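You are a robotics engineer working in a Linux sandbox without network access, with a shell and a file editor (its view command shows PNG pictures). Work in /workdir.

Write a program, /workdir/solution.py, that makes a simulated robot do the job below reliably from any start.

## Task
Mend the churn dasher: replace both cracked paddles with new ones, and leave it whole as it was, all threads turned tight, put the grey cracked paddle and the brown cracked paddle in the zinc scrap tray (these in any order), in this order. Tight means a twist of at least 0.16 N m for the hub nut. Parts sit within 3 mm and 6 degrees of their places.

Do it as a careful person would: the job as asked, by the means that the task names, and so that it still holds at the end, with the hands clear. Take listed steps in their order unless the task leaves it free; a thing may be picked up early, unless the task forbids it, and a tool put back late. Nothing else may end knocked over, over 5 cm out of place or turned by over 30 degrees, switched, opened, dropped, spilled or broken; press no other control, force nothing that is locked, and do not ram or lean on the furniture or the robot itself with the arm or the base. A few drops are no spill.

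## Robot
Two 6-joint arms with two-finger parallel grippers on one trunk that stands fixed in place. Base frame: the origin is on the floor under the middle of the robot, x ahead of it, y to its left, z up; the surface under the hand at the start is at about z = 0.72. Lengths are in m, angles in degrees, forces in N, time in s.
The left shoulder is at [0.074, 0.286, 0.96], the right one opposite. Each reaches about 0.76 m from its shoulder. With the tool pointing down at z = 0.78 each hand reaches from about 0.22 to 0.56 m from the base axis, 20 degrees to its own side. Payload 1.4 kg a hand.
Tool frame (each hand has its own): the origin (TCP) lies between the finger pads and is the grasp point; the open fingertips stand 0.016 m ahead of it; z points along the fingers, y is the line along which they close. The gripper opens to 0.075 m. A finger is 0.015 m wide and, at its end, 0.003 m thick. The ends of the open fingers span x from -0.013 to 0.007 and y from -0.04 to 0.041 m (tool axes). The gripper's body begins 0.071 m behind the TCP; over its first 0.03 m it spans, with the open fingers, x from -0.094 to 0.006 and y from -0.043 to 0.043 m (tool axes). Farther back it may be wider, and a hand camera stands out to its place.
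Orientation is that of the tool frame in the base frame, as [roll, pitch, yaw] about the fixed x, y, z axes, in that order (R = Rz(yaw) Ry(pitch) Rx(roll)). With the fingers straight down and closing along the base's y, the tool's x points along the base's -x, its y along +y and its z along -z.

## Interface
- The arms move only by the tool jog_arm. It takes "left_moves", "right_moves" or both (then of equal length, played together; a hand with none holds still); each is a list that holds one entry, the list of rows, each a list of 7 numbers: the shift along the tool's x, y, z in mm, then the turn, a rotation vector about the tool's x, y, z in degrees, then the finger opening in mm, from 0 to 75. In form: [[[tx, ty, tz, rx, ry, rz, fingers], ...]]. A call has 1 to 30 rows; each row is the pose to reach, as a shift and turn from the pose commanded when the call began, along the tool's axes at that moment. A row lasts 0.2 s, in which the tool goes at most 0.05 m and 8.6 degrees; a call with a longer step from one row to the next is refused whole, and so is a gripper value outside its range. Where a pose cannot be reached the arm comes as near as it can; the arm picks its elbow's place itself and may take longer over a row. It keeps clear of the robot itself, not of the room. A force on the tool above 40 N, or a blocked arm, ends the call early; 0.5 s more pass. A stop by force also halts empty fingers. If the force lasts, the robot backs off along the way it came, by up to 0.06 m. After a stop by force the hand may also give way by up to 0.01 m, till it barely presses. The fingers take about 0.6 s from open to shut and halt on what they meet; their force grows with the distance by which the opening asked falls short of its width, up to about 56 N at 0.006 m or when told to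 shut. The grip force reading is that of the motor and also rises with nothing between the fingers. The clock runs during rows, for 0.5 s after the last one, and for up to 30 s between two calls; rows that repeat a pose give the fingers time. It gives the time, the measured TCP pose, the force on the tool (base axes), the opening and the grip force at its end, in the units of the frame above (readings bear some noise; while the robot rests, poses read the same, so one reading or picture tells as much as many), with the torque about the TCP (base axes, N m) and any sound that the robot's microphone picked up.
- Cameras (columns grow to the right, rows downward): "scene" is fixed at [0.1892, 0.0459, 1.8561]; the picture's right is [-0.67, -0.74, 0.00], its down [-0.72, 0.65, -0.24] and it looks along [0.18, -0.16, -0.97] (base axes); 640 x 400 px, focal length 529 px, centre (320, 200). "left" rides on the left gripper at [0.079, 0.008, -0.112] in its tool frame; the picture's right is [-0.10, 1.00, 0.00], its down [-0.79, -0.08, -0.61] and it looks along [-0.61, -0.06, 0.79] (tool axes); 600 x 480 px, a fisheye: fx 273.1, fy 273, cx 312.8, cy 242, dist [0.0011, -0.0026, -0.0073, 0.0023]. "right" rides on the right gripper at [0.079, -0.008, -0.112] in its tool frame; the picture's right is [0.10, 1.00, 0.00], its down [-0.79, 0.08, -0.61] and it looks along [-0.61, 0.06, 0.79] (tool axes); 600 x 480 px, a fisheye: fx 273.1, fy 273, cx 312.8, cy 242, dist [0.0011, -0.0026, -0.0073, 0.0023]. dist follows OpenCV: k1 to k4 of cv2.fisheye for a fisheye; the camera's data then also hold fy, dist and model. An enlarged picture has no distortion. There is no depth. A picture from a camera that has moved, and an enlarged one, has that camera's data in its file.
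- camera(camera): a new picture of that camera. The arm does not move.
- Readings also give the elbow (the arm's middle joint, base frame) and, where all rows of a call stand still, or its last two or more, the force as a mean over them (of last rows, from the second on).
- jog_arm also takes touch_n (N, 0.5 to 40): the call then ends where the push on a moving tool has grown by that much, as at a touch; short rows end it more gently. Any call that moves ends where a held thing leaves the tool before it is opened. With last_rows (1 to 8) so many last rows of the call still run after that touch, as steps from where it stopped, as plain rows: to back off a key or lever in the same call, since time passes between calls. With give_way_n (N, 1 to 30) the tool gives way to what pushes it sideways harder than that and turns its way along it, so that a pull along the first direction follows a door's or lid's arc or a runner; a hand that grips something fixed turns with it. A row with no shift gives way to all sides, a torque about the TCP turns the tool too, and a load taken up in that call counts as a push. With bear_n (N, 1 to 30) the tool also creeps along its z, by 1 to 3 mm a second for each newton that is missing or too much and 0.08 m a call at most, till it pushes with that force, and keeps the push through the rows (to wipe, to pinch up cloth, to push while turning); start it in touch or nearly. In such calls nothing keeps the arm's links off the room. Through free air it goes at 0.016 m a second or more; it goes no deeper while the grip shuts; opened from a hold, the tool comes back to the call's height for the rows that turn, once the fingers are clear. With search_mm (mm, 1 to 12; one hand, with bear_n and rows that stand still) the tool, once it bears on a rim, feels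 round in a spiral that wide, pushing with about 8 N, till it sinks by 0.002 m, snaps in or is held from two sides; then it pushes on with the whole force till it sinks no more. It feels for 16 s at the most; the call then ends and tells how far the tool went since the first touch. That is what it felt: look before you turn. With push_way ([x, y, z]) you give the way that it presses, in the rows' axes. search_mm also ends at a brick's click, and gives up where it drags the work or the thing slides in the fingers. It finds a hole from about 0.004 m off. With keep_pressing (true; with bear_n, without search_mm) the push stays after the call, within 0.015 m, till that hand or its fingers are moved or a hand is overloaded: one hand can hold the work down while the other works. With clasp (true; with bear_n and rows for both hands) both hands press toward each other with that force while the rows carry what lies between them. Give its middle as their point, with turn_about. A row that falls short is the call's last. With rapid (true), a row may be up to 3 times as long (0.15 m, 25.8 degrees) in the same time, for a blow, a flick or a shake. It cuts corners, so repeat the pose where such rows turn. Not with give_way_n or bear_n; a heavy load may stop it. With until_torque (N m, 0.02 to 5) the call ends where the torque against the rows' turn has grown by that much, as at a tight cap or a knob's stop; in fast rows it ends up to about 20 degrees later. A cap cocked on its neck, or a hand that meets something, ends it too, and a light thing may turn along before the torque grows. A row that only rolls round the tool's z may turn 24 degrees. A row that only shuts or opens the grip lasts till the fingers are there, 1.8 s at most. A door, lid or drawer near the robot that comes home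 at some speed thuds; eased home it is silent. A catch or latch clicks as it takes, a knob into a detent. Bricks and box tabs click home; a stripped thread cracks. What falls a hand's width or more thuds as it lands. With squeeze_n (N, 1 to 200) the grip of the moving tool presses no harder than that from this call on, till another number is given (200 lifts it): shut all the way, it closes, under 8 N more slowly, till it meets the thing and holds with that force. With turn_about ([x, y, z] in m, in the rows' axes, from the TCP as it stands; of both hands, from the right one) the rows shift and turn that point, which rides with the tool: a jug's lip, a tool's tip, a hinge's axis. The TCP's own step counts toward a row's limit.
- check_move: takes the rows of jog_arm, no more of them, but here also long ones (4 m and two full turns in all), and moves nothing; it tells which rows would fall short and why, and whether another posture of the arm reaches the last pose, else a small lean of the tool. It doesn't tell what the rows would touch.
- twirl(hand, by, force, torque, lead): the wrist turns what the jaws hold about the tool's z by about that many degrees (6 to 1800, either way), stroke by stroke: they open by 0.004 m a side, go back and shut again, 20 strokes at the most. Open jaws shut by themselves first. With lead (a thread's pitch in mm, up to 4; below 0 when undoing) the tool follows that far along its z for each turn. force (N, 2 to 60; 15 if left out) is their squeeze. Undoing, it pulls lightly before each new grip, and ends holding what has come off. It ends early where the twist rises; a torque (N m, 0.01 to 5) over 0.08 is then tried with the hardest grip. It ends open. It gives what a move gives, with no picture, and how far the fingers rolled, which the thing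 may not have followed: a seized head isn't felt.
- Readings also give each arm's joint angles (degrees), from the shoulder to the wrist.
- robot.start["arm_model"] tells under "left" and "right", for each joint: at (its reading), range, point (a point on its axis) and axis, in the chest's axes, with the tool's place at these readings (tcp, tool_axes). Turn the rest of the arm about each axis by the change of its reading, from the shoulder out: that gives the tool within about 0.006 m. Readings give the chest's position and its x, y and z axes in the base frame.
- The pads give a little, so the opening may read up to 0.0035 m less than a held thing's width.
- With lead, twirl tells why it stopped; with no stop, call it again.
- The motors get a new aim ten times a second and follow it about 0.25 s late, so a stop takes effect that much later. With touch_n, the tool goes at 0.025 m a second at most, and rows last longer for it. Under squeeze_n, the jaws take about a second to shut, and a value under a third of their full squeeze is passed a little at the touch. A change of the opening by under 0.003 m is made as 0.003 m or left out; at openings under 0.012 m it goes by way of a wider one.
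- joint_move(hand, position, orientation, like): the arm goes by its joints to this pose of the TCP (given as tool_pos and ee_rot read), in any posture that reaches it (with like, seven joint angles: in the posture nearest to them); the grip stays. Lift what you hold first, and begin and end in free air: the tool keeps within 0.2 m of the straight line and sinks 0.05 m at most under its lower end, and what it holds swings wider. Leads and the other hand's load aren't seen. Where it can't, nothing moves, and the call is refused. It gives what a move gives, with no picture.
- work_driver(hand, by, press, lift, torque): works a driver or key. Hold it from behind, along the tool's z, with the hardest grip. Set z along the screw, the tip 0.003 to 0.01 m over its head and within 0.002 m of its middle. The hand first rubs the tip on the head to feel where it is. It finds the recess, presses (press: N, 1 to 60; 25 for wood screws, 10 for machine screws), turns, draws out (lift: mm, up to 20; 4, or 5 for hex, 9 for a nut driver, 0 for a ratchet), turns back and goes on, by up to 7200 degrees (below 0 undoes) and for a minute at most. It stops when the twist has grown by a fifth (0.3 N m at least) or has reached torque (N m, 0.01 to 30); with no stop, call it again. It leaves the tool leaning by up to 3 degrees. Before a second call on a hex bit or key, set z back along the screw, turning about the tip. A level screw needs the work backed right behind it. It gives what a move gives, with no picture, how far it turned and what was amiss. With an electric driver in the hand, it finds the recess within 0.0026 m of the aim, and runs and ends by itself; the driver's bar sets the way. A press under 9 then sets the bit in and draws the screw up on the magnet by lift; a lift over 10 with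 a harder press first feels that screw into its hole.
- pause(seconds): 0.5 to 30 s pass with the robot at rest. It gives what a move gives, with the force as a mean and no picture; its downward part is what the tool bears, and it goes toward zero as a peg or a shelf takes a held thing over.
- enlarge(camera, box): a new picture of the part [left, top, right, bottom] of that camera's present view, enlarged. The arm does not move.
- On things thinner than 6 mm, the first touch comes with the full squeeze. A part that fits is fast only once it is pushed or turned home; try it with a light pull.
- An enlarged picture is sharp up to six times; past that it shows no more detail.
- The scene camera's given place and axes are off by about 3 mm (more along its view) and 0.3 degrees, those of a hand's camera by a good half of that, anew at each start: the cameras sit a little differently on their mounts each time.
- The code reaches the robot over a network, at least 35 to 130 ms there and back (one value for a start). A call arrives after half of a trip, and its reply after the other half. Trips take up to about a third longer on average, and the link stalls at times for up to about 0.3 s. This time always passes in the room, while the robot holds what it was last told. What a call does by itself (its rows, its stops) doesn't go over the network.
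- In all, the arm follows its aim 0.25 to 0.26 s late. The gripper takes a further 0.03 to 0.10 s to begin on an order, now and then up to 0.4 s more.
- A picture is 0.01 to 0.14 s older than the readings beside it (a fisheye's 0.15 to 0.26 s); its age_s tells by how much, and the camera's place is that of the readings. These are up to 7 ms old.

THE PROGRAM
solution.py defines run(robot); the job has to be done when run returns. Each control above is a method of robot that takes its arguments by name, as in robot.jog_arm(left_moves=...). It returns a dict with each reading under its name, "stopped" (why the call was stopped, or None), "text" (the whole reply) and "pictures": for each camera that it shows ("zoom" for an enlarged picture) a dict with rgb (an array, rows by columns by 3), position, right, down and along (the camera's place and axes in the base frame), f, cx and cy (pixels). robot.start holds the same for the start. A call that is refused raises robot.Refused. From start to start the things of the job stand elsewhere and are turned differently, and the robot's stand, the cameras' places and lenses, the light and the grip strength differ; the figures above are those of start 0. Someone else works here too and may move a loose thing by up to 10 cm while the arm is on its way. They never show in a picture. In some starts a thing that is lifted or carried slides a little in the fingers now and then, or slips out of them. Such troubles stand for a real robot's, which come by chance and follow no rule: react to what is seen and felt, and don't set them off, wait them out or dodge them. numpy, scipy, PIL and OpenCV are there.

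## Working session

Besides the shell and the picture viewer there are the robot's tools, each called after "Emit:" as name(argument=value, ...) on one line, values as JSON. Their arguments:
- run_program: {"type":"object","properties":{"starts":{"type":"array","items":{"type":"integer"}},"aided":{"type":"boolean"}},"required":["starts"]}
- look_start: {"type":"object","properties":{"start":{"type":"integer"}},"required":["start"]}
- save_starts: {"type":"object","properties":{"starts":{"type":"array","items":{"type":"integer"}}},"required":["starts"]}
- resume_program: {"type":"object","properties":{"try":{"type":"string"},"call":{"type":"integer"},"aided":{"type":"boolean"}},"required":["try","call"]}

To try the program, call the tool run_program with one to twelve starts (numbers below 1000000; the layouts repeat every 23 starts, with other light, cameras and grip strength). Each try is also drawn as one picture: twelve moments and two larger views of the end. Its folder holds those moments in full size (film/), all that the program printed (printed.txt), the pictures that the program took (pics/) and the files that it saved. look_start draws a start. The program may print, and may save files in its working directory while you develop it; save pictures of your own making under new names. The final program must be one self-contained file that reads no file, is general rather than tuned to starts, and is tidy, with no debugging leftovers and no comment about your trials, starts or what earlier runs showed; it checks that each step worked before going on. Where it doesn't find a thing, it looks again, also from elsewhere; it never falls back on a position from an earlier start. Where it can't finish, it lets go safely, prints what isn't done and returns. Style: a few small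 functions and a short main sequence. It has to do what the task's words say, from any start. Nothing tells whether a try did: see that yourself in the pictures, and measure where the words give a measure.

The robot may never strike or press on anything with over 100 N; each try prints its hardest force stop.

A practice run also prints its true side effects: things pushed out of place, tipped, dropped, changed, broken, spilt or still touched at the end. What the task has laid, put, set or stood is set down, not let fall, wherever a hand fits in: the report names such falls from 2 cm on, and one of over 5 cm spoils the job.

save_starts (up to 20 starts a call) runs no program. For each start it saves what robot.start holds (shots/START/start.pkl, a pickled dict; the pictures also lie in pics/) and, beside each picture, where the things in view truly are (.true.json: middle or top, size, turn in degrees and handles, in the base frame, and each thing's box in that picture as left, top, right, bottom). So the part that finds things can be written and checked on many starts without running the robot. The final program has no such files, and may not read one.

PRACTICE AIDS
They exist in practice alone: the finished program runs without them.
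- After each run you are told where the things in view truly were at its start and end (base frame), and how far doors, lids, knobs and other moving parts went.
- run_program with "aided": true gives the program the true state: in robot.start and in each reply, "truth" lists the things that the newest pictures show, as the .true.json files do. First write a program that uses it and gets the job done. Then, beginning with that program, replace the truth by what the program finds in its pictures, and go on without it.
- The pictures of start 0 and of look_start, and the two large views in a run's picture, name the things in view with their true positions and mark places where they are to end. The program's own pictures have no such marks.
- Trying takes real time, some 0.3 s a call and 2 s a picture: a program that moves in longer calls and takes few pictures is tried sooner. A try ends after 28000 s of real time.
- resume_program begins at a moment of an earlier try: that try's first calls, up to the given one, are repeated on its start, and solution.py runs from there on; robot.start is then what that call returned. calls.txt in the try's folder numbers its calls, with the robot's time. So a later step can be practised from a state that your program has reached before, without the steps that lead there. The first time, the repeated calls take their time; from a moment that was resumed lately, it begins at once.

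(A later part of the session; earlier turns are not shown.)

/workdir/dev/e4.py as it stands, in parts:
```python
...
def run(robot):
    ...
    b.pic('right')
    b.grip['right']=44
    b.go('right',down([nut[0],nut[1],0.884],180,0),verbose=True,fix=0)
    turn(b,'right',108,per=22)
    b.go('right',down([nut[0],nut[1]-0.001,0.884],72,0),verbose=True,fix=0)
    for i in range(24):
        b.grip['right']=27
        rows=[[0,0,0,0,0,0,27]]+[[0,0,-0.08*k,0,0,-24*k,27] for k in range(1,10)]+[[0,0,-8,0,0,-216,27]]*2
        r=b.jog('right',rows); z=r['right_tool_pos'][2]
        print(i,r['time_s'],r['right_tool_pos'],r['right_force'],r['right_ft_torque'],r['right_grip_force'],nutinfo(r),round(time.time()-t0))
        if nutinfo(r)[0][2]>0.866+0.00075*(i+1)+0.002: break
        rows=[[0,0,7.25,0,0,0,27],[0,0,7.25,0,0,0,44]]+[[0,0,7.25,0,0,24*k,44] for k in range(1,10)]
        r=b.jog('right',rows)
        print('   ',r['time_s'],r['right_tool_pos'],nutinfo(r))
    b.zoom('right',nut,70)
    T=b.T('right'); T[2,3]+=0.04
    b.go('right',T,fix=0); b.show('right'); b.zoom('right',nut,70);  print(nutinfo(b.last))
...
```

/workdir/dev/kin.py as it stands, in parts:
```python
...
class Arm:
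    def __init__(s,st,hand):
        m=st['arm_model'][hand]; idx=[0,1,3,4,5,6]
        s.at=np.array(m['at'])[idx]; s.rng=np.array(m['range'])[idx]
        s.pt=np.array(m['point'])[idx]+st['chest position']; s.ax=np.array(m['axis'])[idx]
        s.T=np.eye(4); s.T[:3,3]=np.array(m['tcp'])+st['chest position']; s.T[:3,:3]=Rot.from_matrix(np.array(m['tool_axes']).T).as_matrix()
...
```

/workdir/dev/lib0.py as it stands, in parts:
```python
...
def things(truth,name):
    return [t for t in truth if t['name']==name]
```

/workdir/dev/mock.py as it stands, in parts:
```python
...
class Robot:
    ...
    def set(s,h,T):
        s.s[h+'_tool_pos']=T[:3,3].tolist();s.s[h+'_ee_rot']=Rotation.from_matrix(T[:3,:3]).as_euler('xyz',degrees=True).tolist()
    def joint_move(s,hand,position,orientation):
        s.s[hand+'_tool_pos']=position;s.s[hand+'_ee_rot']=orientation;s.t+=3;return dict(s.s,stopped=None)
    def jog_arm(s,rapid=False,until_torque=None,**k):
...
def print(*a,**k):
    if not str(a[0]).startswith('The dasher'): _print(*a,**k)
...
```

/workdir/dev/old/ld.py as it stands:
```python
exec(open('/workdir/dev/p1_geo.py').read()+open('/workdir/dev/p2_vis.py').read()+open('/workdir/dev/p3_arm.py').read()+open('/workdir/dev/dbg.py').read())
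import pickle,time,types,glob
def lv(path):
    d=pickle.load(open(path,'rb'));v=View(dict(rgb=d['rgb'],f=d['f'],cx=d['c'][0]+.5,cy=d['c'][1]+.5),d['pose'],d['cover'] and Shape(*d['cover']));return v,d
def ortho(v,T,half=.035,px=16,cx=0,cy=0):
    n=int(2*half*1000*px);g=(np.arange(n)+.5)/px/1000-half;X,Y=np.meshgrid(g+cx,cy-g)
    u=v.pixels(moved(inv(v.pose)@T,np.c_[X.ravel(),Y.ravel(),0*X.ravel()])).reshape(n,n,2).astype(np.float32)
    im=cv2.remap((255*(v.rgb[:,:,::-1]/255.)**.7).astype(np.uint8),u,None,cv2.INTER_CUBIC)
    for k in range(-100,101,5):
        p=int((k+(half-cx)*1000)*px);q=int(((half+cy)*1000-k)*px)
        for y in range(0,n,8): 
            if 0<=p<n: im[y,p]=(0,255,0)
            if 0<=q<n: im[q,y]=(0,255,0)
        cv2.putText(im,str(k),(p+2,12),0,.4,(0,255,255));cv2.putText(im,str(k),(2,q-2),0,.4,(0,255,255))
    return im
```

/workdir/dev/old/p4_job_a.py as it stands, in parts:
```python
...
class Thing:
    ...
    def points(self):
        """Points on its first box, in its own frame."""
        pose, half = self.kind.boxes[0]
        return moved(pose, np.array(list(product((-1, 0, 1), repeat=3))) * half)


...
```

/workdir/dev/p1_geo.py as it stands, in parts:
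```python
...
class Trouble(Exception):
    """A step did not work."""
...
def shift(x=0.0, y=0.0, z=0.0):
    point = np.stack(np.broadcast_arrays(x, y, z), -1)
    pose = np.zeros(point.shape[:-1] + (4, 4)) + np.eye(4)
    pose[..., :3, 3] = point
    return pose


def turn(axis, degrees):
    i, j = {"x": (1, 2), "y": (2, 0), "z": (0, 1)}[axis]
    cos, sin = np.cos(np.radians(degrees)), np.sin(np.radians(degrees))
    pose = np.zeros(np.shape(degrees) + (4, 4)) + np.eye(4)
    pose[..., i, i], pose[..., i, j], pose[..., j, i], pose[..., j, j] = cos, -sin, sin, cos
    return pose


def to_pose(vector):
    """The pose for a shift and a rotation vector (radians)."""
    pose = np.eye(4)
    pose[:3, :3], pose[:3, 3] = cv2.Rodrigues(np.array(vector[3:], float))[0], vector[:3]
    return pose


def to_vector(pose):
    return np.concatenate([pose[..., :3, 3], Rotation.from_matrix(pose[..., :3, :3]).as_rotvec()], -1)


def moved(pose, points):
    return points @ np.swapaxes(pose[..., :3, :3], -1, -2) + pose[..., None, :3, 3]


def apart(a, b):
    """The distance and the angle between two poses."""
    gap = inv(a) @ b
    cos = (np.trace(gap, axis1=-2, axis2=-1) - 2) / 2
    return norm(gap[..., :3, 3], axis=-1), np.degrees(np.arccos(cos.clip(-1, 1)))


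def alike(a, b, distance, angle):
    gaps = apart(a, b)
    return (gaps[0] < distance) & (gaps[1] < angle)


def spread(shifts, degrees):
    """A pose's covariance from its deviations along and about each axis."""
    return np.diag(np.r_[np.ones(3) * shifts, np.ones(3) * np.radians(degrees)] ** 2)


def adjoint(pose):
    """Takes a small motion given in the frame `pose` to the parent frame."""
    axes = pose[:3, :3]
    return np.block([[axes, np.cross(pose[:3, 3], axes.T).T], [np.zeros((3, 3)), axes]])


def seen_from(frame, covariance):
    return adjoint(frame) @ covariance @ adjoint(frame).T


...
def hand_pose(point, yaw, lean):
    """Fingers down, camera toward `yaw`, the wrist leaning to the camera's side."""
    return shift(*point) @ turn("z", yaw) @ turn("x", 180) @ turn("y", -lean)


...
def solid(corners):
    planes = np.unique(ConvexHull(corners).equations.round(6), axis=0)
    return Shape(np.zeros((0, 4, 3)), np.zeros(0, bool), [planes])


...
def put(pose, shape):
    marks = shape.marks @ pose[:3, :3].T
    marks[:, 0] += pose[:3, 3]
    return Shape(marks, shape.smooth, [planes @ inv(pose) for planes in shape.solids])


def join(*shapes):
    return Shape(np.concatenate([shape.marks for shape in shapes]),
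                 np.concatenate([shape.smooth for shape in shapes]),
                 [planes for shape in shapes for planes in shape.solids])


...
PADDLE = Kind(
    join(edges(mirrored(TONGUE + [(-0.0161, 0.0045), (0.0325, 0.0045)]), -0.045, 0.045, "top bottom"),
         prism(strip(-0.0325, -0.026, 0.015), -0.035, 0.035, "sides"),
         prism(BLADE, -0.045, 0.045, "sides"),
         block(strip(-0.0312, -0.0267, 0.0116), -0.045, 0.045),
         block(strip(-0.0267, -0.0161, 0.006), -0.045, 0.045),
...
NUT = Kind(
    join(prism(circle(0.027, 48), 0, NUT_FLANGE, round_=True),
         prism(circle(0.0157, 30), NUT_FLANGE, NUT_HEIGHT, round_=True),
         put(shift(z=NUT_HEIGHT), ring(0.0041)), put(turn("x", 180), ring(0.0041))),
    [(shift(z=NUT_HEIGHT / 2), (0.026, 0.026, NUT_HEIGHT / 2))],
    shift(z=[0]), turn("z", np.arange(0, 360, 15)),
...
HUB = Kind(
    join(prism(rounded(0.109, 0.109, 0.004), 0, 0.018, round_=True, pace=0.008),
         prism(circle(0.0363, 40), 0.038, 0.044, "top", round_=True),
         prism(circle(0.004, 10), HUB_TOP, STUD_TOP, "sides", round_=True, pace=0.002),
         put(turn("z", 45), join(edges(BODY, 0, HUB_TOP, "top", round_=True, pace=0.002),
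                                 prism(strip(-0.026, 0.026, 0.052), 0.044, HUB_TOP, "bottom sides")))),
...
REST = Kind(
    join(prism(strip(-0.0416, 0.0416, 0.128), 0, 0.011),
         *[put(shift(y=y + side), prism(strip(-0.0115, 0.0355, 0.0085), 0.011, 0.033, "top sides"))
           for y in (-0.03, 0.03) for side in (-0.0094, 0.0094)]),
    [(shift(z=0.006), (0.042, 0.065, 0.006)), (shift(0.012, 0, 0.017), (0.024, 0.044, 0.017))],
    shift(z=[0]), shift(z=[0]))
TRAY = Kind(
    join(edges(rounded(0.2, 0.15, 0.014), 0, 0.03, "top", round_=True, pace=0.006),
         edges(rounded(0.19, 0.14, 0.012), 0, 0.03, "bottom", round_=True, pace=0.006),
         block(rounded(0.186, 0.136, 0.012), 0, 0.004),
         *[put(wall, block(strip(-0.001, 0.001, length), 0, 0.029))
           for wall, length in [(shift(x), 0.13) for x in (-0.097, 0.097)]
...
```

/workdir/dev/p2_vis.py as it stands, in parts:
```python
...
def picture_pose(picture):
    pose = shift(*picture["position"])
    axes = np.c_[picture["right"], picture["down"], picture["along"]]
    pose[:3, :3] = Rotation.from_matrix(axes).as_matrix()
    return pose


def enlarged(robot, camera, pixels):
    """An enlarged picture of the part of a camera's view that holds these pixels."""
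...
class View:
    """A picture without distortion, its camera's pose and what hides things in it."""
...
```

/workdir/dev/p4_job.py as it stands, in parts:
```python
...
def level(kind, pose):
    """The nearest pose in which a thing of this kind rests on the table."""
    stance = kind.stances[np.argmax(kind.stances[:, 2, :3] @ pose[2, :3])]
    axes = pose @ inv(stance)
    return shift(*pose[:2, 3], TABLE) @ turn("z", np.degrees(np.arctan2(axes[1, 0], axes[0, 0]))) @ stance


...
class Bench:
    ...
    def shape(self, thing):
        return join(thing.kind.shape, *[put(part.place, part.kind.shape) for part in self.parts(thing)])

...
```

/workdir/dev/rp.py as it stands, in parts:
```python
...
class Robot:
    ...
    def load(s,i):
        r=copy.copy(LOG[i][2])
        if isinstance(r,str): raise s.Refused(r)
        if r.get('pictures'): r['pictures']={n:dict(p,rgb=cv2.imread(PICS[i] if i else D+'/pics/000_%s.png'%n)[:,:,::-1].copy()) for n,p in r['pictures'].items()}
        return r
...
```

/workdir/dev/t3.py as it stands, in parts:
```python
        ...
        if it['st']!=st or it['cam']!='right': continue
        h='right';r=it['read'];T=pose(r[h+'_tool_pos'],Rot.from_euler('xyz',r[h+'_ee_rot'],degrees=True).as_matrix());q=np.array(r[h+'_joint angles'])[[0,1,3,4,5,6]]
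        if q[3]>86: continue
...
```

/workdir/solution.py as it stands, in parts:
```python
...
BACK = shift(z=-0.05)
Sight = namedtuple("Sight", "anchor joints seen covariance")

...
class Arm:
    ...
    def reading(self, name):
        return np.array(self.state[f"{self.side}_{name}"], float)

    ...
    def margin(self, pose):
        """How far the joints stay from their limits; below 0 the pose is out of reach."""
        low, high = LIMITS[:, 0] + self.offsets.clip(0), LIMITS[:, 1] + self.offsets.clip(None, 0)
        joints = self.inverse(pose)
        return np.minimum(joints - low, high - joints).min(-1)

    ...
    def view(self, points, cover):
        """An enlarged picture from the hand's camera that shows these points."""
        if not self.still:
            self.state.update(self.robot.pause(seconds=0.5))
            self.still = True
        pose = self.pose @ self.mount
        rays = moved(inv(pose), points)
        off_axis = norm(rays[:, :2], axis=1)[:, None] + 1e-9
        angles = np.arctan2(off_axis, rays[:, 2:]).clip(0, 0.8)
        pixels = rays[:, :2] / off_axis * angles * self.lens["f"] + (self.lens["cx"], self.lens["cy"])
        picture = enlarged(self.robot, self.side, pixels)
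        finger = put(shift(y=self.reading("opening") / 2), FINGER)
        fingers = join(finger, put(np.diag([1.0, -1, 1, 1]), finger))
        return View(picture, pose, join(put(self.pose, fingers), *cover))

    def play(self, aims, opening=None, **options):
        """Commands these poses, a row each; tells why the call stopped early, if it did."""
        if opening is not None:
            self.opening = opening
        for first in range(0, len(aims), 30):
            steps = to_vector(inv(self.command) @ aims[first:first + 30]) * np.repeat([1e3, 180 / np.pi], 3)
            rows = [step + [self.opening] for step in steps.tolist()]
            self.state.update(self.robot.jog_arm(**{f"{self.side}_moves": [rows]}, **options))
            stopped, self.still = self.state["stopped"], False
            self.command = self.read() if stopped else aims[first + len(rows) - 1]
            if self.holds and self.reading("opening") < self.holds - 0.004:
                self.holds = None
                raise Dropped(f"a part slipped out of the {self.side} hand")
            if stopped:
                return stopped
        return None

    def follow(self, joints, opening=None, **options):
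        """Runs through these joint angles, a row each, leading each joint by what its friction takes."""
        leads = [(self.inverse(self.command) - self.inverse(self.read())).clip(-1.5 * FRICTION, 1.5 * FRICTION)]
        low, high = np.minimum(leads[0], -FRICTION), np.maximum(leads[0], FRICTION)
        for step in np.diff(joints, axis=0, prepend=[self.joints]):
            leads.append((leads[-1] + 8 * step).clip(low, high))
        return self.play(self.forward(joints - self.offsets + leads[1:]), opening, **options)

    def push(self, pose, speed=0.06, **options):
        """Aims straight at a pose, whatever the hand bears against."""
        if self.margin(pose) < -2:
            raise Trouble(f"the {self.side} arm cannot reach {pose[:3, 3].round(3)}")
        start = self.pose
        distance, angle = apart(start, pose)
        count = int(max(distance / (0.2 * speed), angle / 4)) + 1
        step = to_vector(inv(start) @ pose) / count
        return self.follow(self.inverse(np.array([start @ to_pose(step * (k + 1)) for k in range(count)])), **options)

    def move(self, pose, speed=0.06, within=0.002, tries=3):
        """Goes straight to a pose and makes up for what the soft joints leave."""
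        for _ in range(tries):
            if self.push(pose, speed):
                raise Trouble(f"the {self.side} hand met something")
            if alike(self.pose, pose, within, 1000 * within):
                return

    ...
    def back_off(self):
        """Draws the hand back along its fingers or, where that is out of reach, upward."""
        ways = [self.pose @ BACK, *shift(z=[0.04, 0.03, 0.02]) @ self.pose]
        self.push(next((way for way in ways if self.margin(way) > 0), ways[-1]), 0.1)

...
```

```bash
cd /workdir/dev; cat t17.py; echo ----; cat t18.py; cat ld.py
```

```text
import sys,pickle,glob,re,types
exec(open('ld.py').read().replace(",'dbg'",""))
np.set_printoptions(precision=2,suppress=True,linewidth=220)
from scipy.optimize import least_squares
C=pickle.load(open('cal.pkl','rb'))
S0=pickle.load(open('/workdir/shots/3/start.pkl','rb'));a=Arm(types.SimpleNamespace(start=S0),'right',dict(S0))
def prep(st):
    c=C[st];side=np.zeros(6);sides=[]
    for h in c['hist']:
        path=np.r_[[h['q0']],h['cmd'][1:]-(h['cmd'][-1]-h['q1']),[h.get('q2',h['q1'])]]
        for d in np.diff(path,axis=0): side=(side+d/.2).clip(-1,1)
        sides.append(side)
    S=[s for s in c['S'] if s['score']>.42]
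    for s in S:
        h=c['hist'][s['hist']-1];s['side']=sides[s['hist']-1];s['lag']=h['cmd'][-1]-s['q'];s['creep']=h['q2']-h['q1']
    return S
def frames(q):
    T=shift(*a.shoulder);F=[]
    for pre,ax,v in zip([shift(),shift(.02),shift(z=UPPER_ARM),shift(z=FOREARM),shift(z=WRIST),shift()],'zyyyxz',q):
        T=T@pre@turn(ax,v);F.append(T)
    return F
def grav(q):
    F=frames(q);m=[(1,1.4,(0,0,.15)),(2,1.0,(0,0,.14)),(3,.45,(0,0,.05)),(4,.4,(0,0,.02)),(5,.8,(0.01,0,.08))];tau=np.zeros(6)
    for j,ax in enumerate('zyyyxz'):
        for k,mm,c in m:
            if k>=j: tau[j]+=np.cross(moved(F[k],np.array([c]))[0]-F[j][:3,3],(0,0,-9.81*mm))@F[j][:3,'xyz'.index(ax)]
    return tau
TERMS=dict(off=(6,[3]*6),mount=(6,[2,2,2,.2,.2,.2]),base=(6,[20,20,20,.5,.5,.5]),sh=(3,[20,20,20]),back=(6,[.5]*6),lag=(6,[.5]*6),grav=(6,[.3,.3,.3,1,1,1]),gsign=(6,[.5]*6),scale=(6,[1]*6),tool=(6,[8,8,8,3,3,3]),link=(3,[2]*3),sin=(12,[.5]*12),rng=(1,[1]))
def model(P,s,c):
    q=s['q']+P['off']
    if 'back' in P: q=q+P['back']*s['side']
    if 'lag' in P: q=q+P['lag']*s['lag']
    if 'grav' in P: q=q+P['grav']*(s['g']-s['g0'])
    if 'gsign' in P: q=q+P['gsign']*np.tanh(s['g']/.1)
    if 'scale' in P: q=q+P['scale']*(s['q']-[0,20,80,60,0,0])/100
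    if 'sin' in P: q=q+P['sin'][:6]*np.sin(np.radians(s['q']))+P['sin'][6:]*np.cos(np.radians(s['q']))
    T=a.forward(q);u=lambda v:to_pose(np.r_[v[:3]*1e-3,np.radians(v[3:])])
    if 'link' in P:
        F=frames(q);T=shift(*sum(F[k+1][:3,2]*P['link'][k]*1e-3 for k in range(3)))@T
    if 'base' in P: T=shift(*a.shoulder)@u(P['base'])@shift(*-a.shoulder)@T
    if 'sh' in P: T=shift(*P['sh']*1e-3)@T
    if 'tool' in P: T=T@u(P['tool'])
    seen=s['seen']@shift(z=.1 if not s['rest'] else .05)
    if 'rng' in P: seen=shift(*seen[:3,3]*P['rng'][0]/100)@seen
    return to_vector(inv(s['obj']@shift(z=.1 if not s['rest'] else .05))@T@c['mount']@u(P['mount'])@seen)*np.repeat([1e3,57.3],3)
def fit(st,names,show=False,hubonly=False):
    S=prep(st);c=C[st]
    for s in S: s['g']=grav(s['q']);s['g0']=grav(np.array([0,20,80,60,0,0.]))
    sd=np.concatenate([TERMS[n][1] for n in names]+[[1,1,1]]);cut=np.cumsum([TERMS[n][0] for n in names])
    def errs(p):
        parts=np.split(p,cut);P=dict(zip(names,parts));E=np.array([model(P,s,c)-(np.r_[parts[-1][:2],0,0,0,parts[-1][2]] if s['rest'] else 0) for s in S]);return P,E
    w=np.array([0 if hubonly and s['rest'] else 1 for s in S])[:,None]
    r=least_squares(lambda p:np.r_[(w*errs(p)[1]*[1,1,1,4,4,4]).ravel(),p/sd],np.zeros(len(sd)),loss='soft_l1',f_scale=2);P,E=errs(r.x);R=np.array([s['rest'] for s in S])
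    print(st,'+'.join(names[2:]),'hub',np.sqrt((E[~R]**2).mean(0)),'rest',np.sqrt((E[R]**2).mean(0)),'cost %.0f'%r.cost);print('     ',' '.join('%s%s'%(k,v) for k,v in P.items()))
    if show:
        for s,e in zip(S,E): print(s['i'],'%.2f'%s['score'],s['q'].round(0),e.round(1),'lag',s['lag'].round(1),'creep',s['creep'].round(1))
    return P,E,S
if __name__=='__main__':
    for extra in sys.argv[1:]:
        for st in C: fit(st,['off','mount']+[e for e in extra.split('+') if e in TERMS],'show' in extra and st==11,'hubonly' in extra)
        print()
----
from t17 import *
import t17
TERMS['ax']=(15,[.5]*15);TERMS['toolr']=(2,[1,1])
_m=t17.model
def fwd(P,q,axes=None):
    T=shift(*a.shoulder)@to_pose(np.r_[P['base'][:3]*1e-3,np.radians(P['base'][3:])]);ax=np.radians(P.get('ax',np.zeros(15))).reshape(5,3)
    for k,(pre,x,v) in enumerate(zip([shift(),shift(.02),shift(z=UPPER_ARM),shift(z=FOREARM),shift(z=WRIST),shift()],'zyyyxz',q)):
        T=T@pre
        if k: T=T@to_pose(np.r_[0,0,0,ax[k-1]*(np.arange(3)!='xyz'.index(x))])
        T=T@turn(x,v)
    if 'toolr' in P: T=T@to_pose(np.r_[0,0,0,np.radians(P['toolr']),0])
    return T@shift(*TOOL)
def model(P,s,c):
    q=s['q']+P['off']+P['back']*s['side']
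    if 'grav' in P: q=q+P['grav']*(s['g']-s['g0'])
    if 'gsign' in P: q=q+P['gsign']*np.tanh(s['g']/.1)
    if 'scale' in P: q=q+P['scale']*(s['q']-[0,20,80,60,0,0])/100
    u=lambda v:to_pose(np.r_[v[:3]*1e-3,np.radians(v[3:])]);h=shift(z=.1 if not s['rest'] else .05)
    return to_vector(inv(s['obj']@h)@fwd(P,q)@c['mount']@u(P['mount'])@s['seen']@h)*np.repeat([1e3,57.3],3)
t17.model=model
for extra in sys.argv[1:]:
    for st in C:
        P,E,S=fit(st,['off','mount','base','back']+[e for e in extra.split('+') if e in TERMS])
        if 'tip' in extra:
            for p in ((.23,-.5,1.0),(.24,-.25,.85),(.35,-.2,.78),(.45,-.25,.85),(.45,-.1,.78),(.55,-.3,.78),(.4,.1,.8),(.4,-.45,.78)):
                T=hand_pose(p,180,0);q=a.inverse(T);print('        ',p,((fwd(P,q+P['off'])-T)[:3,3]*1e3).round(1))
    print()
for _f in ('p1_geo','p2_vis','p3_arm','p4_job','dbg'):
    exec(compile(open('/workdir/dev/%s.py'%_f).read(),_f+'.py','exec'))
import pickle,time,types,glob
def lv(path):
    d=pickle.load(open(path,'rb'));v=View(dict(rgb=d['rgb'],f=d['f'],cx=d['c'][0]+.5,cy=d['c'][1]+.5),d['pose'],d['cover'] and Shape(*d['cover']));return v,d
def ortho(v,T,half=.035,px=16,cx=0,cy=0):
    n=int(2*half*1000*px);g=(np.arange(n)+.5)/px/1000-half;X,Y=np.meshgrid(g+cx,cy-g)
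    u=v.pixels(moved(inv(v.pose)@T,np.c_[X.ravel(),Y.ravel(),0*X.ravel()])).reshape(n,n,2).astype(np.float32)
    im=cv2.remap((255*(v.rgb[:,:,::-1]/255.)**.7).astype(np.uint8),u,None,cv2.INTER_CUBIC)
    for k in range(-100,101,5):
        p=int((k+(half-cx)*1000)*px);q=int(((half+cy)*1000-k)*px)
        for y in range(0,n,8): 
            if 0<=p<n: im[y,p]=(0,255,0)
            if 0<=q<n: im[q,y]=(0,255,0)
        cv2.putText(im,str(k),(p+2,12),0,.4,(0,255,255));cv2.putText(im,str(k),(2,q-2),0,.4,(0,255,255))
    return im
```

```bash
cd /workdir/dev; mkdir -p old/v3; cp p*.py mock.py rp.py old/v3/
cat > p3_arm.py <<'EOF'


# ---------------------------------------------------------------- arms

UPPER_ARM, FOREARM, WRIST, TOOL = 0.264, 0.2522, 0.0741, np.array([0.044, 0.0, 0.166])
LIMITS = np.array([(-140, 140), (-88, 118), (14, 161), (-74, 102), (-88, 88), (-118, 118)])
# for each joint: its play, the lead that its friction takes, and how fast that lead builds up
BACKLASH = np.array([0.18, 0.04, 0.02, 0.04, 0.08, 0.07])
FRICTION = np.array([0.43, 0.85, 0.65, 0.46, 0.58, 0.47])
ONSET = np.array([8, 10, 6, 1.5, 5, 2.5])
# balls (x, y, z, radius) that stand for a finger, and for the rest of the hand
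FINGER_BALLS = np.array([(x, thickness / 2, z, thickness / 2) for z, back, thickness in [
    (0.004, -0.008, 0.004), (-0.014, -0.02, 0.007), (-0.034, -0.04, 0.014), (-0.058, -0.075, 0.02)]
    for x in (0.005 - thickness / 2, back)])
HAND_BALLS = np.array(
    [(x, y, -0.076, 0.006) for x in (-0.09, -0.044, 0.002) for y in (-0.04, 0.04)]
    + [(-0.044, 0, -0.12, 0.055), (-0.044, 0, -0.175, 0.05), (-0.044, 0, -0.24, 0.055),
       (0.035, 0, -0.13, 0.018), (0.082, 0, -0.12, 0.03)])
FINGER = solid([(0.007, -0.0005, 0.017), (-0.003, -0.0005, 0.017), (0.007, 0.004, 0.017),
                (0.008, -0.0005, -0.07), (0.008, 0.02, -0.06), (-0.08, 0, -0.07), (-0.08, 0.012, -0.07)])
BACK = shift(z=-0.05)
Sight = namedtuple("Sight", "anchor joints seen covariance")


def hand_balls(opening):
    finger = FINGER_BALLS + (0, opening / 2000, 0, 0)
    return np.r_[finger, finger * (1, -1, 1, 1), HAND_BALLS]


def tool_pose(joints):
    """The tool's pose in the shoulder's frame."""
    yaw, shoulder, elbow, wrist, side, roll = np.moveaxis(joints, -1, 0)
    return (turn("z", yaw) @ shift(0.02) @ turn("y", shoulder) @ shift(z=UPPER_ARM) @ turn("y", elbow)
            @ shift(z=FOREARM) @ turn("y", wrist) @ shift(z=WRIST) @ turn("x", side) @ turn("z", roll)
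            @ shift(*TOOL))


def joint_angles(pose):
    """The inverse of tool_pose."""
    x, y, z = np.moveaxis(pose[..., :3, 3] - pose[..., :3, :3] @ TOOL, -1, 0)
    yaw = np.arctan2(y, x)
    axes = turn("z", -np.degrees(yaw)) @ pose
    pitch = np.arctan2(axes[..., 0, 2], axes[..., 2, 2]) % (2 * np.pi)
    out, up = np.hypot(x, y) - 0.02 - WRIST * np.sin(pitch), z - WRIST * np.cos(pitch)
    cos = (out ** 2 + up ** 2 - UPPER_ARM ** 2 - FOREARM ** 2) / (2 * UPPER_ARM * FOREARM)
    elbow = np.arccos(cos.clip(-1, 1))
    shoulder = np.arctan2(out, up) - np.arctan2(FOREARM * np.sin(elbow), UPPER_ARM + FOREARM * cos)
    return np.degrees(np.stack([
        yaw, shoulder, elbow, pitch - shoulder - elbow, -np.arcsin(axes[..., 1, 2].clip(-1, 1)),
        np.arctan2(axes[..., 1, 0], axes[..., 1, 1])], -1))


def tool_slopes(joints):
    """The tool's motion in its own frame for each joint's turn and each motion of the shoulder."""
    back = inv(tool_pose(joints))
    return np.c_[to_vector(back @ tool_pose(joints + np.degrees(1e-4) * np.eye(6))).T / 1e-4, adjoint(back)]


def paced(path, rows):
    """Samples a path of joint angles whose pieces take so many rows each, easing in and out."""
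    along = np.r_[0, np.cumsum(rows + 1e-6)]
    parts = np.linspace(0, 1, int(1.3 * along[-1]) + 2)[1:]
    parts = (parts - 0.3 * np.sin(2 * np.pi * parts) / (2 * np.pi)) * along[-1]
    return np.transpose([np.interp(parts, along, column) for column in path.T])


class Arm:
    """One arm. Its poses are true ones: readings corrected by the calibration."""

    def __init__(self, robot, side, state):
        self.robot, self.side, self.state = robot, side, state
        sign = 1 if side == "left" else -1
        self.lens = robot.start["pictures"][side]
        self.given_shoulder = self.shoulder = shift(0.06, 0.3 * sign, 0.96)
        self.given_mount = self.mount = inv(self.read()) @ picture_pose(self.lens)
        self.offsets, self.sights = np.zeros(6), []
        self.home = hand_pose((0.24, 0.5 * sign, 0.98), 180 + 30 * sign, 0)
        self.command, self.opening, self.holds, self.still = self.motors, 75, None, True

    def reading(self, name):
        return np.array(self.state[f"{self.side}_{name}"], float)

    def read(self):
        pose = shift(*self.reading("tool_pos"))
        pose[:3, :3] = Rotation.from_euler("xyz", self.reading("ee_rot"), degrees=True).as_matrix()
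        return pose

    @property
    def motors(self):
        return joint_angles(inv(self.given_shoulder) @ self.read())

    @property
    def joints(self):
        motors = self.motors
        return motors - (0.7 * (self.command - motors)).clip(-BACKLASH, BACKLASH)

    @property
    def pose(self):
        return self.forward(self.joints)

    def forward(self, joints):
        return self.shoulder @ tool_pose(joints + self.offsets)

    def inverse(self, pose):
        return joint_angles(inv(self.shoulder) @ pose) - self.offsets

    def margin(self, pose):
        """How far the joints stay from their limits; below 0 the pose is out of reach."""
        low, high = LIMITS[:, 0] - self.offsets.clip(None, 0), LIMITS[:, 1] - self.offsets.clip(0)
        joints = self.inverse(pose)
        return np.minimum(joints - low, high - joints).min(-1)

    def bearing(self, point):
        """The heading from a point toward this arm's shoulder."""
        x, y = self.shoulder[:2, 3] - point[:2]
        return np.degrees(np.arctan2(y, x))

    def calibrate(self, anchor, seen, covariance):
        """Refits the joints' offsets, the shoulder and the camera's mount to all sights of standing things."""
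        self.sights.append(Sight(anchor, self.joints, seen, covariance))
        anchors = list(dict.fromkeys(id(sight.anchor) for sight in self.sights))
        deviations = np.r_[np.radians([0.7, 1.2, 0.8, 3, 2.5, 4]), 0.012, 0.007, 0.005, np.radians([0.4, 1, 0.1]),
                           [0.0015] * 3, np.radians([0.25] * 3), [0.05, 0.05, 0.3] * len(anchors)]
        tip = np.zeros((3, len(deviations)))  # the readings are best in the middle of the work space
        tip[:, :12] = tool_slopes(joint_angles(hand_pose((0.36, 0, -0.16), 180, 0)))[:3] / 0.002
        stiffness, values = np.diag(deviations ** -2.0) + tip.T @ tip, np.zeros(len(deviations))
        for _ in range(3):
            information, pull = stiffness.copy(), -stiffness @ values
            for sight in self.sights:
                in_tool = self.given_mount @ to_pose(values[12:18]) @ sight.seen
                joints, first = sight.joints + np.degrees(values[:6]), 18 + 3 * anchors.index(id(sight.anchor))
                x, y, yaw = values[first:first + 3]
                slopes = np.zeros((6, len(values)))
                slopes[:, :18] = np.c_[adjoint(inv(in_tool)) @ tool_slopes(joints), adjoint(inv(sight.seen))]
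                slopes[[0, 1, 5], range(first, first + 3)] = -1
                pose = self.given_shoulder @ to_pose(values[6:12]) @ tool_pose(joints) @ in_tool
                gap = to_vector(inv(pose) @ sight.anchor @ to_pose((x, y, 0, 0, 0, yaw)))
                weighted = slopes.T @ inv(sight.covariance + seen_from(inv(in_tool), spread(0.0006, 0.25)))
                information, pull = information + weighted @ slopes, pull + weighted @ gap
            values = values + solve(information, pull)
        self.offsets, self.shoulder = np.degrees(values[:6]), self.given_shoulder @ to_pose(values[6:12])
        self.mount = self.given_mount @ to_pose(values[12:18])

    def view(self, points, cover):
        """An enlarged picture from the hand's camera that shows these points."""
        if not self.still:
            self.state.update(self.robot.pause(seconds=0.5))
            self.still = True
        pose = self.pose @ self.mount
        rays = moved(inv(pose), points)
        off_axis = norm(rays[:, :2], axis=1)[:, None] + 1e-9
        angles = np.arctan2(off_axis, rays[:, 2:]).clip(0, 0.8)
        pixels = rays[:, :2] / off_axis * angles * self.lens["f"] + (self.lens["cx"], self.lens["cy"])
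        picture = enlarged(self.robot, self.side, pixels)
        finger = put(shift(y=self.reading("opening") / 2), FINGER)
        fingers = join(finger, put(np.diag([1.0, -1, 1, 1]), finger))
        return View(picture, pose, join(put(self.pose, fingers), *cover))

    def play(self, aims, opening=None, **options):
        """Commands these joint angles, a row each; tells why the call stopped early, if it did."""
        if opening is not None:
            self.opening = opening
        for first in range(0, len(aims), 30):
            steps = to_vector(inv(tool_pose(self.command)) @ tool_pose(aims[first:first + 30]))
            rows = [step + [self.opening] for step in (steps * np.repeat([1e3, 180 / np.pi], 3)).tolist()]
            self.state.update(self.robot.jog_arm(**{f"{self.side}_moves": [rows]}, **options))
            stopped, self.still = self.state["stopped"], False
            self.command = self.motors if stopped else aims[first + len(rows) - 1]
            if self.holds and self.reading("opening") < self.holds - 0.004:
                self.holds = None
                raise Trouble(f"a part slipped out of the {self.side} hand")
            if stopped:
                return stopped
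        return None

    def follow(self, joints, opening=None, **options):
        """Runs through these joint angles, a row each, leading each joint by what its friction takes."""
        leads = [(self.command - self.joints).clip(-FRICTION, FRICTION)]
        for step in np.diff(joints, axis=0, prepend=[self.joints]):
            leads.append((leads[-1] + ONSET * step).clip(-FRICTION, FRICTION))
        return self.play(joints + leads[1:], opening, **options)

    def push(self, pose, speed=0.06, **options):
        """Aims straight at a pose, whatever the hand bears against."""
        if self.margin(pose) < -2:
            raise Trouble(f"the {self.side} arm cannot reach {pose[:3, 3].round(3)}")
        start = self.pose
        path = self.inverse(start @ [to_pose(part * to_vector(inv(start) @ pose)) for part in np.linspace(0, 1, 21)])
        distance, angle = apart(start, pose)
        rows = np.maximum(max(distance / (0.2 * speed), angle / 4) / 20, abs(np.diff(path, axis=0)).max(1) / (80 * speed))
        return self.follow(paced(path, rows), **options)

    def move(self, pose, speed=0.06, within=0.003, tries=2):
        """Goes straight to a pose and makes up for what the soft joints leave."""
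        for _ in range(tries):
            if self.push(pose, speed):
                raise Trouble(f"the {self.side} hand met something")
            if alike(self.pose, pose, within, 1000 * within):
                return

    def sweep(self, path, opening=None, pace=15, **options):
        """Runs along a finely sampled path of joint angles, the arm's joints by `pace` a row at most."""
        poses = self.forward(path)
        distances, angles = apart(poses[:-1], poses[1:])
        turns = abs(np.diff(path, axis=0))[:, :5].max(1)
        rows = np.max([distances / 0.04, angles / 21, turns / pace], axis=0)
        return self.follow(paced(path, rows), opening, rapid=True, **options)

    def back_off(self):
        """Draws the hand back along its fingers or, where that is out of reach, upward."""
        ways = [self.pose @ BACK, *shift(z=[0.04, 0.03, 0.02]) @ self.pose]
        self.push(next((way for way in ways if self.margin(way) > 0), ways[-1]), 0.1)

    def fingers(self, opening):
        """Stops pressing, sets the fingers and gives the opening that they reach."""
        self.holds = None
        self.follow(self.joints[None], opening)
        return self.reading("opening")

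    def go_home(self):
        angles = Rotation.from_matrix(self.home[:3, :3]).as_euler("xyz", degrees=True)
        self.state.update(self.robot.joint_move(
            hand=self.side, position=self.home[:3, 3].tolist(), orientation=angles.tolist()))
        self.command = self.motors if self.state["stopped"] else joint_angles(inv(self.given_shoulder) @ self.home)
EOF
cat > t22.py <<'EOF'
import sys,pickle,glob,re,types
exec(open('ld.py').read().replace(",'dbg'",""))
np.set_printoptions(precision=1,suppress=True,linewidth=220)
C=pickle.load(open('cal.pkl','rb'))
for st,c in C.items():
    S0=pickle.load(open('/workdir/shots/%d/start.pkl'%st,'rb'));a=Arm(types.SimpleNamespace(start=S0),'right',dict(S0))
    S=[s for s in c['S'] if s['score']>.42];anch={}
    def setq(s):
        T=a.given_shoulder@tool_pose(s['q']);a.state['right_tool_pos']=T[:3,3];a.state['right_ee_rot']=Rotation.from_matrix(T[:3,:3]).as_euler('xyz',degrees=True);a.command=c['hist'][s['hist']-1]['cmd'][-1]
    def errs(L):
        E=[]
        for s in L:
            setq(s);h=shift(z=.05 if s['rest'] else .1);E.append(to_vector(inv(s['obj']@h)@a.pose@a.mount@s['seen']@h)*np.repeat([1e3,57.3],3))
        return np.array(E)
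    H=[s for s in S if not s['rest']];Rr=[s for s in S if s['rest']]
    rng=np.random.default_rng(0);order=rng.permutation(len(H))
    for n,k in enumerate(order):
        s=H[k];setq(s);a.calibrate(anch.setdefault(0,level(HUB,a.pose@a.mount@s['seen'])),s['seen'],s['cov'])
        if n in(0,2,4,8,len(H)-1):
            E,F=errs(H),errs(Rr);print(st,n+1,'hub mean',E.mean(0),'sd',E.std(0),'rest mean',F.mean(0),'sd',F.std(0),'off',a.offsets,to_vector(inv(a.given_shoulder)@a.shoulder)*np.repeat([1e3,57.3],3))
for s in range(0,40,5):
    S0=pickle.load(open('/workdir/shots/%d/start.pkl'%s,'rb'))
    for side in('left','right'):
        a=Arm(types.SimpleNamespace(start=S0),side,dict(S0));print(s,side,S0['chest position'],a.motors,np.array(S0[side+'_joint angles']))
print([len(k.shape.marks) for k in(PADDLE,NUT,HUB,REST,TRAY)])
EOF
OMP_NUM_THREADS=1 python3 t22.py
```

```text
3 1 hub mean [ 0.7 -0.5  0.   0.2  0.1 -0.8] sd [2.7 2.  1.4 0.2 0.4 0.3] rest mean [ 0.   2.2  5.7  1.2  1.2 -1. ] sd [2.2 2.4 0.7 0.3 0.3 0.8] off [-0.   0.3  0.1  2.2 -0.3 -0.3] [10.7 -0.3  0.5 -0.   0.2 -0. ]
3 3 hub mean [ 1.   0.3  0.4  0.2 -0.  -0.2] sd [1.6 1.4 0.5 0.2 0.3 0.4] rest mean [-0.8  3.1  5.7  1.   0.9 -0.3] sd [1.3 1.4 0.5 0.1 0.3 0.7] off [-0.   0.2  0.5  2.1 -0.6 -0.9] [11.9 -0.3  0.1 -0.2 -0.  -0. ]
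3 5 hub mean [0.3 0.5 0.4 0.2 0.1 0.1] sd [1.2 1.1 0.5 0.2 0.3 0.4] rest mean [-1.6  3.4  5.6  0.8  0.8 -0.2] sd [1.2 1.1 0.4 0.1 0.3 0.7] off [-0.   0.3  0.1  2.6 -0.5 -1.1] [11.6 -0.3 -0.9 -0.1 -0.  -0. ]
3 9 hub mean [-0.8  1.   0.1  0.1  0.1  0.1] sd [0.9 0.8 0.4 0.2 0.3 0.4] rest mean [-3.2  3.5  4.3  0.6  0.8 -0. ] sd [1.1 0.8 0.3 0.1 0.3 0.7] off [-0.   0.1 -0.4  3.2 -0.6 -1.2] [10.5 -0.1 -4.1 -0.3 -0.1 -0. ]
3 21 hub mean [-0.5  0.5  0.1  0.  -0.  -0. ] sd [0.9 0.7 0.5 0.2 0.3 0.4] rest mean [-1.7  2.9  4.3  0.6  0.7 -0.2] sd [1.1 0.8 0.3 0.1 0.3 0.7] off [-0.  -0.1  0.   3.  -0.6 -1. ] [11.6 -0.3 -3.9 -0.3 -0.2 -0. ]
11 1 hub mean [-3.1 -6.4 -1.5  1.   1.4 -4.6] sd [3.9 6.9 5.4 1.2 2.2 0.6] rest mean [-0.9 -7.2  3.3  2.8  1.3 -4.2] sd [5.4 3.5 3.1 0.5 1.4 0.3] off [-0.2 -0.3 -0.  -2.2 -0.7  2.1] [-10.2  -2.6  -0.5   0.   -0.1  -0. ]
11 3 hub mean [-0.5  0.1 -0.1  0.2  0.2  0.7] sd [1.6 1.9 1.5 0.3 0.3 0.2] rest mean [ 0.8  5.4 10.7  1.3  0.2  0.9] sd [0.9 1.  0.4 0.1 0.1 0.1] off [-0.2 -0.9 -0.  -3.1 -2.4 -3.6] [-13.8  -3.2   0.2   0.2   0.6  -0. ]
11 5 hub mean [ 0.7  1.5 -0.1  0.  -0.   0.7] sd [0.6 0.8 0.8 0.2 0.3 0.2] rest mean [-0.2  9.4  9.5  1.3  0.   0.8] sd [0.9 1.2 0.6 0.2 0.2 0.2] off [-0.2 -0.2 -0.6 -3.6 -2.3 -3.6] [-17.1  -3.    3.7   0.3   0.7  -0. ]
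11 9 hub mean [ 0.6  1.7 -0.1 -0.  -0.   0.7] sd [0.6 0.8 0.7 0.2 0.3 0.2] rest mean [-0.2  8.8  8.9  1.2  0.1  0.8] sd [0.8 1.1 0.5 0.2 0.1 0.2] off [-0.2 -0.4 -0.3 -3.6 -2.2 -3.5] [-16.3  -2.9   3.7   0.2   0.6  -0. ]
11 21 hub mean [ 0.4  1.7  0.1 -0.  -0.   0.6] sd [0.5 0.8 0.6 0.2 0.3 0.2] rest mean [-0.6  9.   8.2  1.2  0.1  0.8] sd [0.9 1.1 0.5 0.2 0.1 0.2] off [-0.1 -0.3 -0.5 -3.5 -2.2 -3.4] [-16.8  -2.7   3.2   0.1   0.6  -0. ]
6 1 hub mean [ 2.4 -2.6  1.9  0.  -1.2 -2.5] sd [2.1 3.1 3.5 0.7 1.5 0.3] rest mean [-0.5  7.7 14.6  3.5 -0.6 -2.5] sd [2.9 2.1 2.8 1.  0.8 0.3] off [ 0.  -0.1 -0.1 -2.  -0.4 -2.6] [-9.3  0.6  0.3 -0.  -0.1  0. ]
6 3 hub mean [ 0.6  1.1  0.3 -0.  -0.4 -0. ] sd [0.9 0.9 0.8 0.3 0.6 0.1] rest mean [-2.5  5.7  4.4  1.2 -0.1 -0.1] sd [0.9 0.9 0.7 0.3 0.3 0.2] off [ 0.   0.8 -0.2 -1.  -1.3 -5.2] [-4.6  0.5  0.6 -0.2 -0.6  0. ]
6 5 hub mean [ 0.   1.1 -0.  -0.  -0.1  0.1] sd [0.7 0.7 0.6 0.3 0.5 0.1] rest mean [-2.4  5.1  4.   1.   0.  -0. ] sd [0.8 0.8 0.6 0.2 0.3 0.2] off [ 0.   0.8 -0.3 -0.6 -1.4 -5.4] [-4.1  0.5  0.1 -0.2 -0.6  0. ]
6 9 hub mean [ 0.2  1.1  0.2  0.  -0.1  0.3] sd [0.8 0.7 0.6 0.3 0.5 0.1] rest mean [-2.1  6.3  6.2  1.2  0.2  0.1] sd [0.8 0.8 0.7 0.3 0.3 0.2] off [ 0.   0.6 -0.4 -0.5 -1.4 -5.5] [-4.1  0.4  1.5 -0.1 -0.3  0. ]
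6 21 hub mean [-0.4  1.3  0.1 -0.  -0.   0.4] sd [0.7 0.6 0.5 0.2 0.4 0.1] rest mean [-2.5  5.9  6.   1.   0.2  0.2] sd [0.6 0.8 0.7 0.3 0.3 0.2] off [ 0.   0.5 -0.1 -0.6 -1.4 -5.7] [-3.5  0.5  1.  -0.1 -0.3  0. ]
19 1 hub mean [ 1.3  3.3 -0.4  0.  -0.9  2.9] sd [4.6 3.9 2.3 0.7 1.4 0.4] rest mean [ 3.1  9.2  8.8  0.3 -1.4  1.9] sd [3.9 3.1 2.  0.9 1.  0.9] off [-0.1  0.  -0.   0.3 -0.5 -0.2] [ 1.5 -0.8  0.3  0.   0.1 -0. ]
19 3 hub mean [ 2.2  0.5 -0.7 -0.   0.1 -0.1] sd [1.5 1.2 1.  0.2 0.3 0.1] rest mean [ 4.1  5.7  5.   0.7  0.7 -0.9] sd [1.1 1.6 1.  0.1 0.3 0.9] off [-0.  -0.1 -0.2  0.9  0.4  3.2] [ 3.9 -0.8  3.6 -0.   0.8 -0. ]
19 5 hub mean [ 1.5  0.7 -0.4 -0.1  0.  -0.2] sd [1.1 1.1 0.7 0.2 0.3 0.1] rest mean [ 3.3  5.1  4.2  0.7  0.7 -0.8] sd [0.9 1.5 0.7 0.2 0.3 0.8] off [-0.  -0.4 -0.2  1.   0.2  3.3] [ 4.  -0.7  2.3 -0.3  0.7 -0. ]
19 9 hub mean [ 1.1  0.2 -0.3 -0.   0.  -0.3] sd [1.  1.1 0.7 0.2 0.3 0.1] rest mean [ 3.6  4.4  5.5  0.8  0.7 -1. ] sd [1.  1.5 0.9 0.2 0.3 0.9] off [-0.1 -0.6 -0.3  1.3  0.3  3.4] [ 4.  -0.8  0.5 -0.2  0.8 -0. ]
19 20 hub mean [ 0.5  0.   0.1  0.  -0.  -0.2] sd [0.7 0.9 0.6 0.2 0.3 0.1] rest mean [ 3.5  2.8  5.1  0.6  0.6 -0.9] sd [0.8 1.2 0.5 0.1 0.3 0.8] off [-0.  -0.6  0.2  1.1  0.2  3.4] [ 5.4 -1.  -0.5 -0.2  0.4 -0. ]
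0 left [-0.0001, -0.0, 0.96] [-45.7  20.5  61.1  98.1  -0.4 -45.3] [45.7 20.5  0.  74.8 84.4 90.4 45.3]
0 right [-0.0001, -0.0, 0.96] [-42.9   3.7  82.2  93.5   0.4 -42.6] [-42.9   3.7   0.   95.9  79.9  90.4 -42.6]
5 left [-0.0001, 0.0001, 0.96] [23.1  6.2 79.6 94.1 -0.4 22.9] [-23.1   6.2   0.   93.3  80.4  90.4 -22.9]
5 right [-0.0001, 0.0001, 0.96] [-43.5   4.4  81.3  93.9   0.7 -43.3] [-43.5   4.5   0.   95.   80.2  90.7 -43.3]
10 left [-0.0, -0.0001, 0.9599] [-41.2  11.1  73.4  95.4  -0.4 -40.9] [41.2 11.   0.  87.1 81.7 90.4 40.9]
10 right [-0.0, -0.0001, 0.9599] [-38.6   4.3  81.5  94.    0.8 -38.5] [-38.6   4.3   0.   95.3  80.2  90.7 -38.5]
15 left [0.0001, 0.0, 0.9599] [-30.2  14.5  69.2  96.3   0.6 -29.8] [30.2 14.4  0.  83.1 82.5 89.4 29.9]
15 right [0.0001, 0.0, 0.9599] [-35.6   4.8  81.   94.    0.6 -35.3] [-35.6   4.8   0.   94.7  80.3  90.6 -35.4]
20 left [0.0002, 0.0002, 0.9599] [-29.   12.7  71.6  96.6   0.3 -28.9] [29.1 12.7  0.  85.4 82.9 89.7 29. ]
20 right [0.0002, 0.0002, 0.9599] [-34.4   5.   81.   93.8   1.  -34. ] [-34.4   5.    0.   94.7  80.1  90.9 -34.1]
25 left [-0.0001, 0.0, 0.9601] [14.2  7.3 78.2 95.  -0.2 14. ] [-14.3   7.2   0.   91.9  81.3  90.2 -14. ]
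25 right [-0.0001, 0.0, 0.9601] [-53.    3.   82.6  93.9   0.6 -52.8] [-53.    3.1   0.   96.2  80.2  90.6 -52.8]
30 left [0.0, -0.0, 0.9601] [-45.3  19.6  62.2  97.6  -0.4 -45. ] [45.3 19.6  0.  75.9 83.9 90.3 45. ]
30 right [0.0, -0.0, 0.9601] [-42.9   4.5  81.5  93.6   0.7 -42.5] [-43.    4.5   0.   95.3  79.8  90.7 -42.5]
35 left [-0.0001, 0.0002, 0.9599] [28.6  5.3 80.7 93.9 -0.9 28.3] [-28.6   5.2   0.   94.5  80.1  90.9 -28.3]
35 right [-0.0001, 0.0002, 0.9599] [-37.6   4.8  81.3  93.5   0.7 -37.2] [-37.6   4.7   0.   95.1  79.8  90.7 -37.2]
[380, 396, 608, 464, 216]
```

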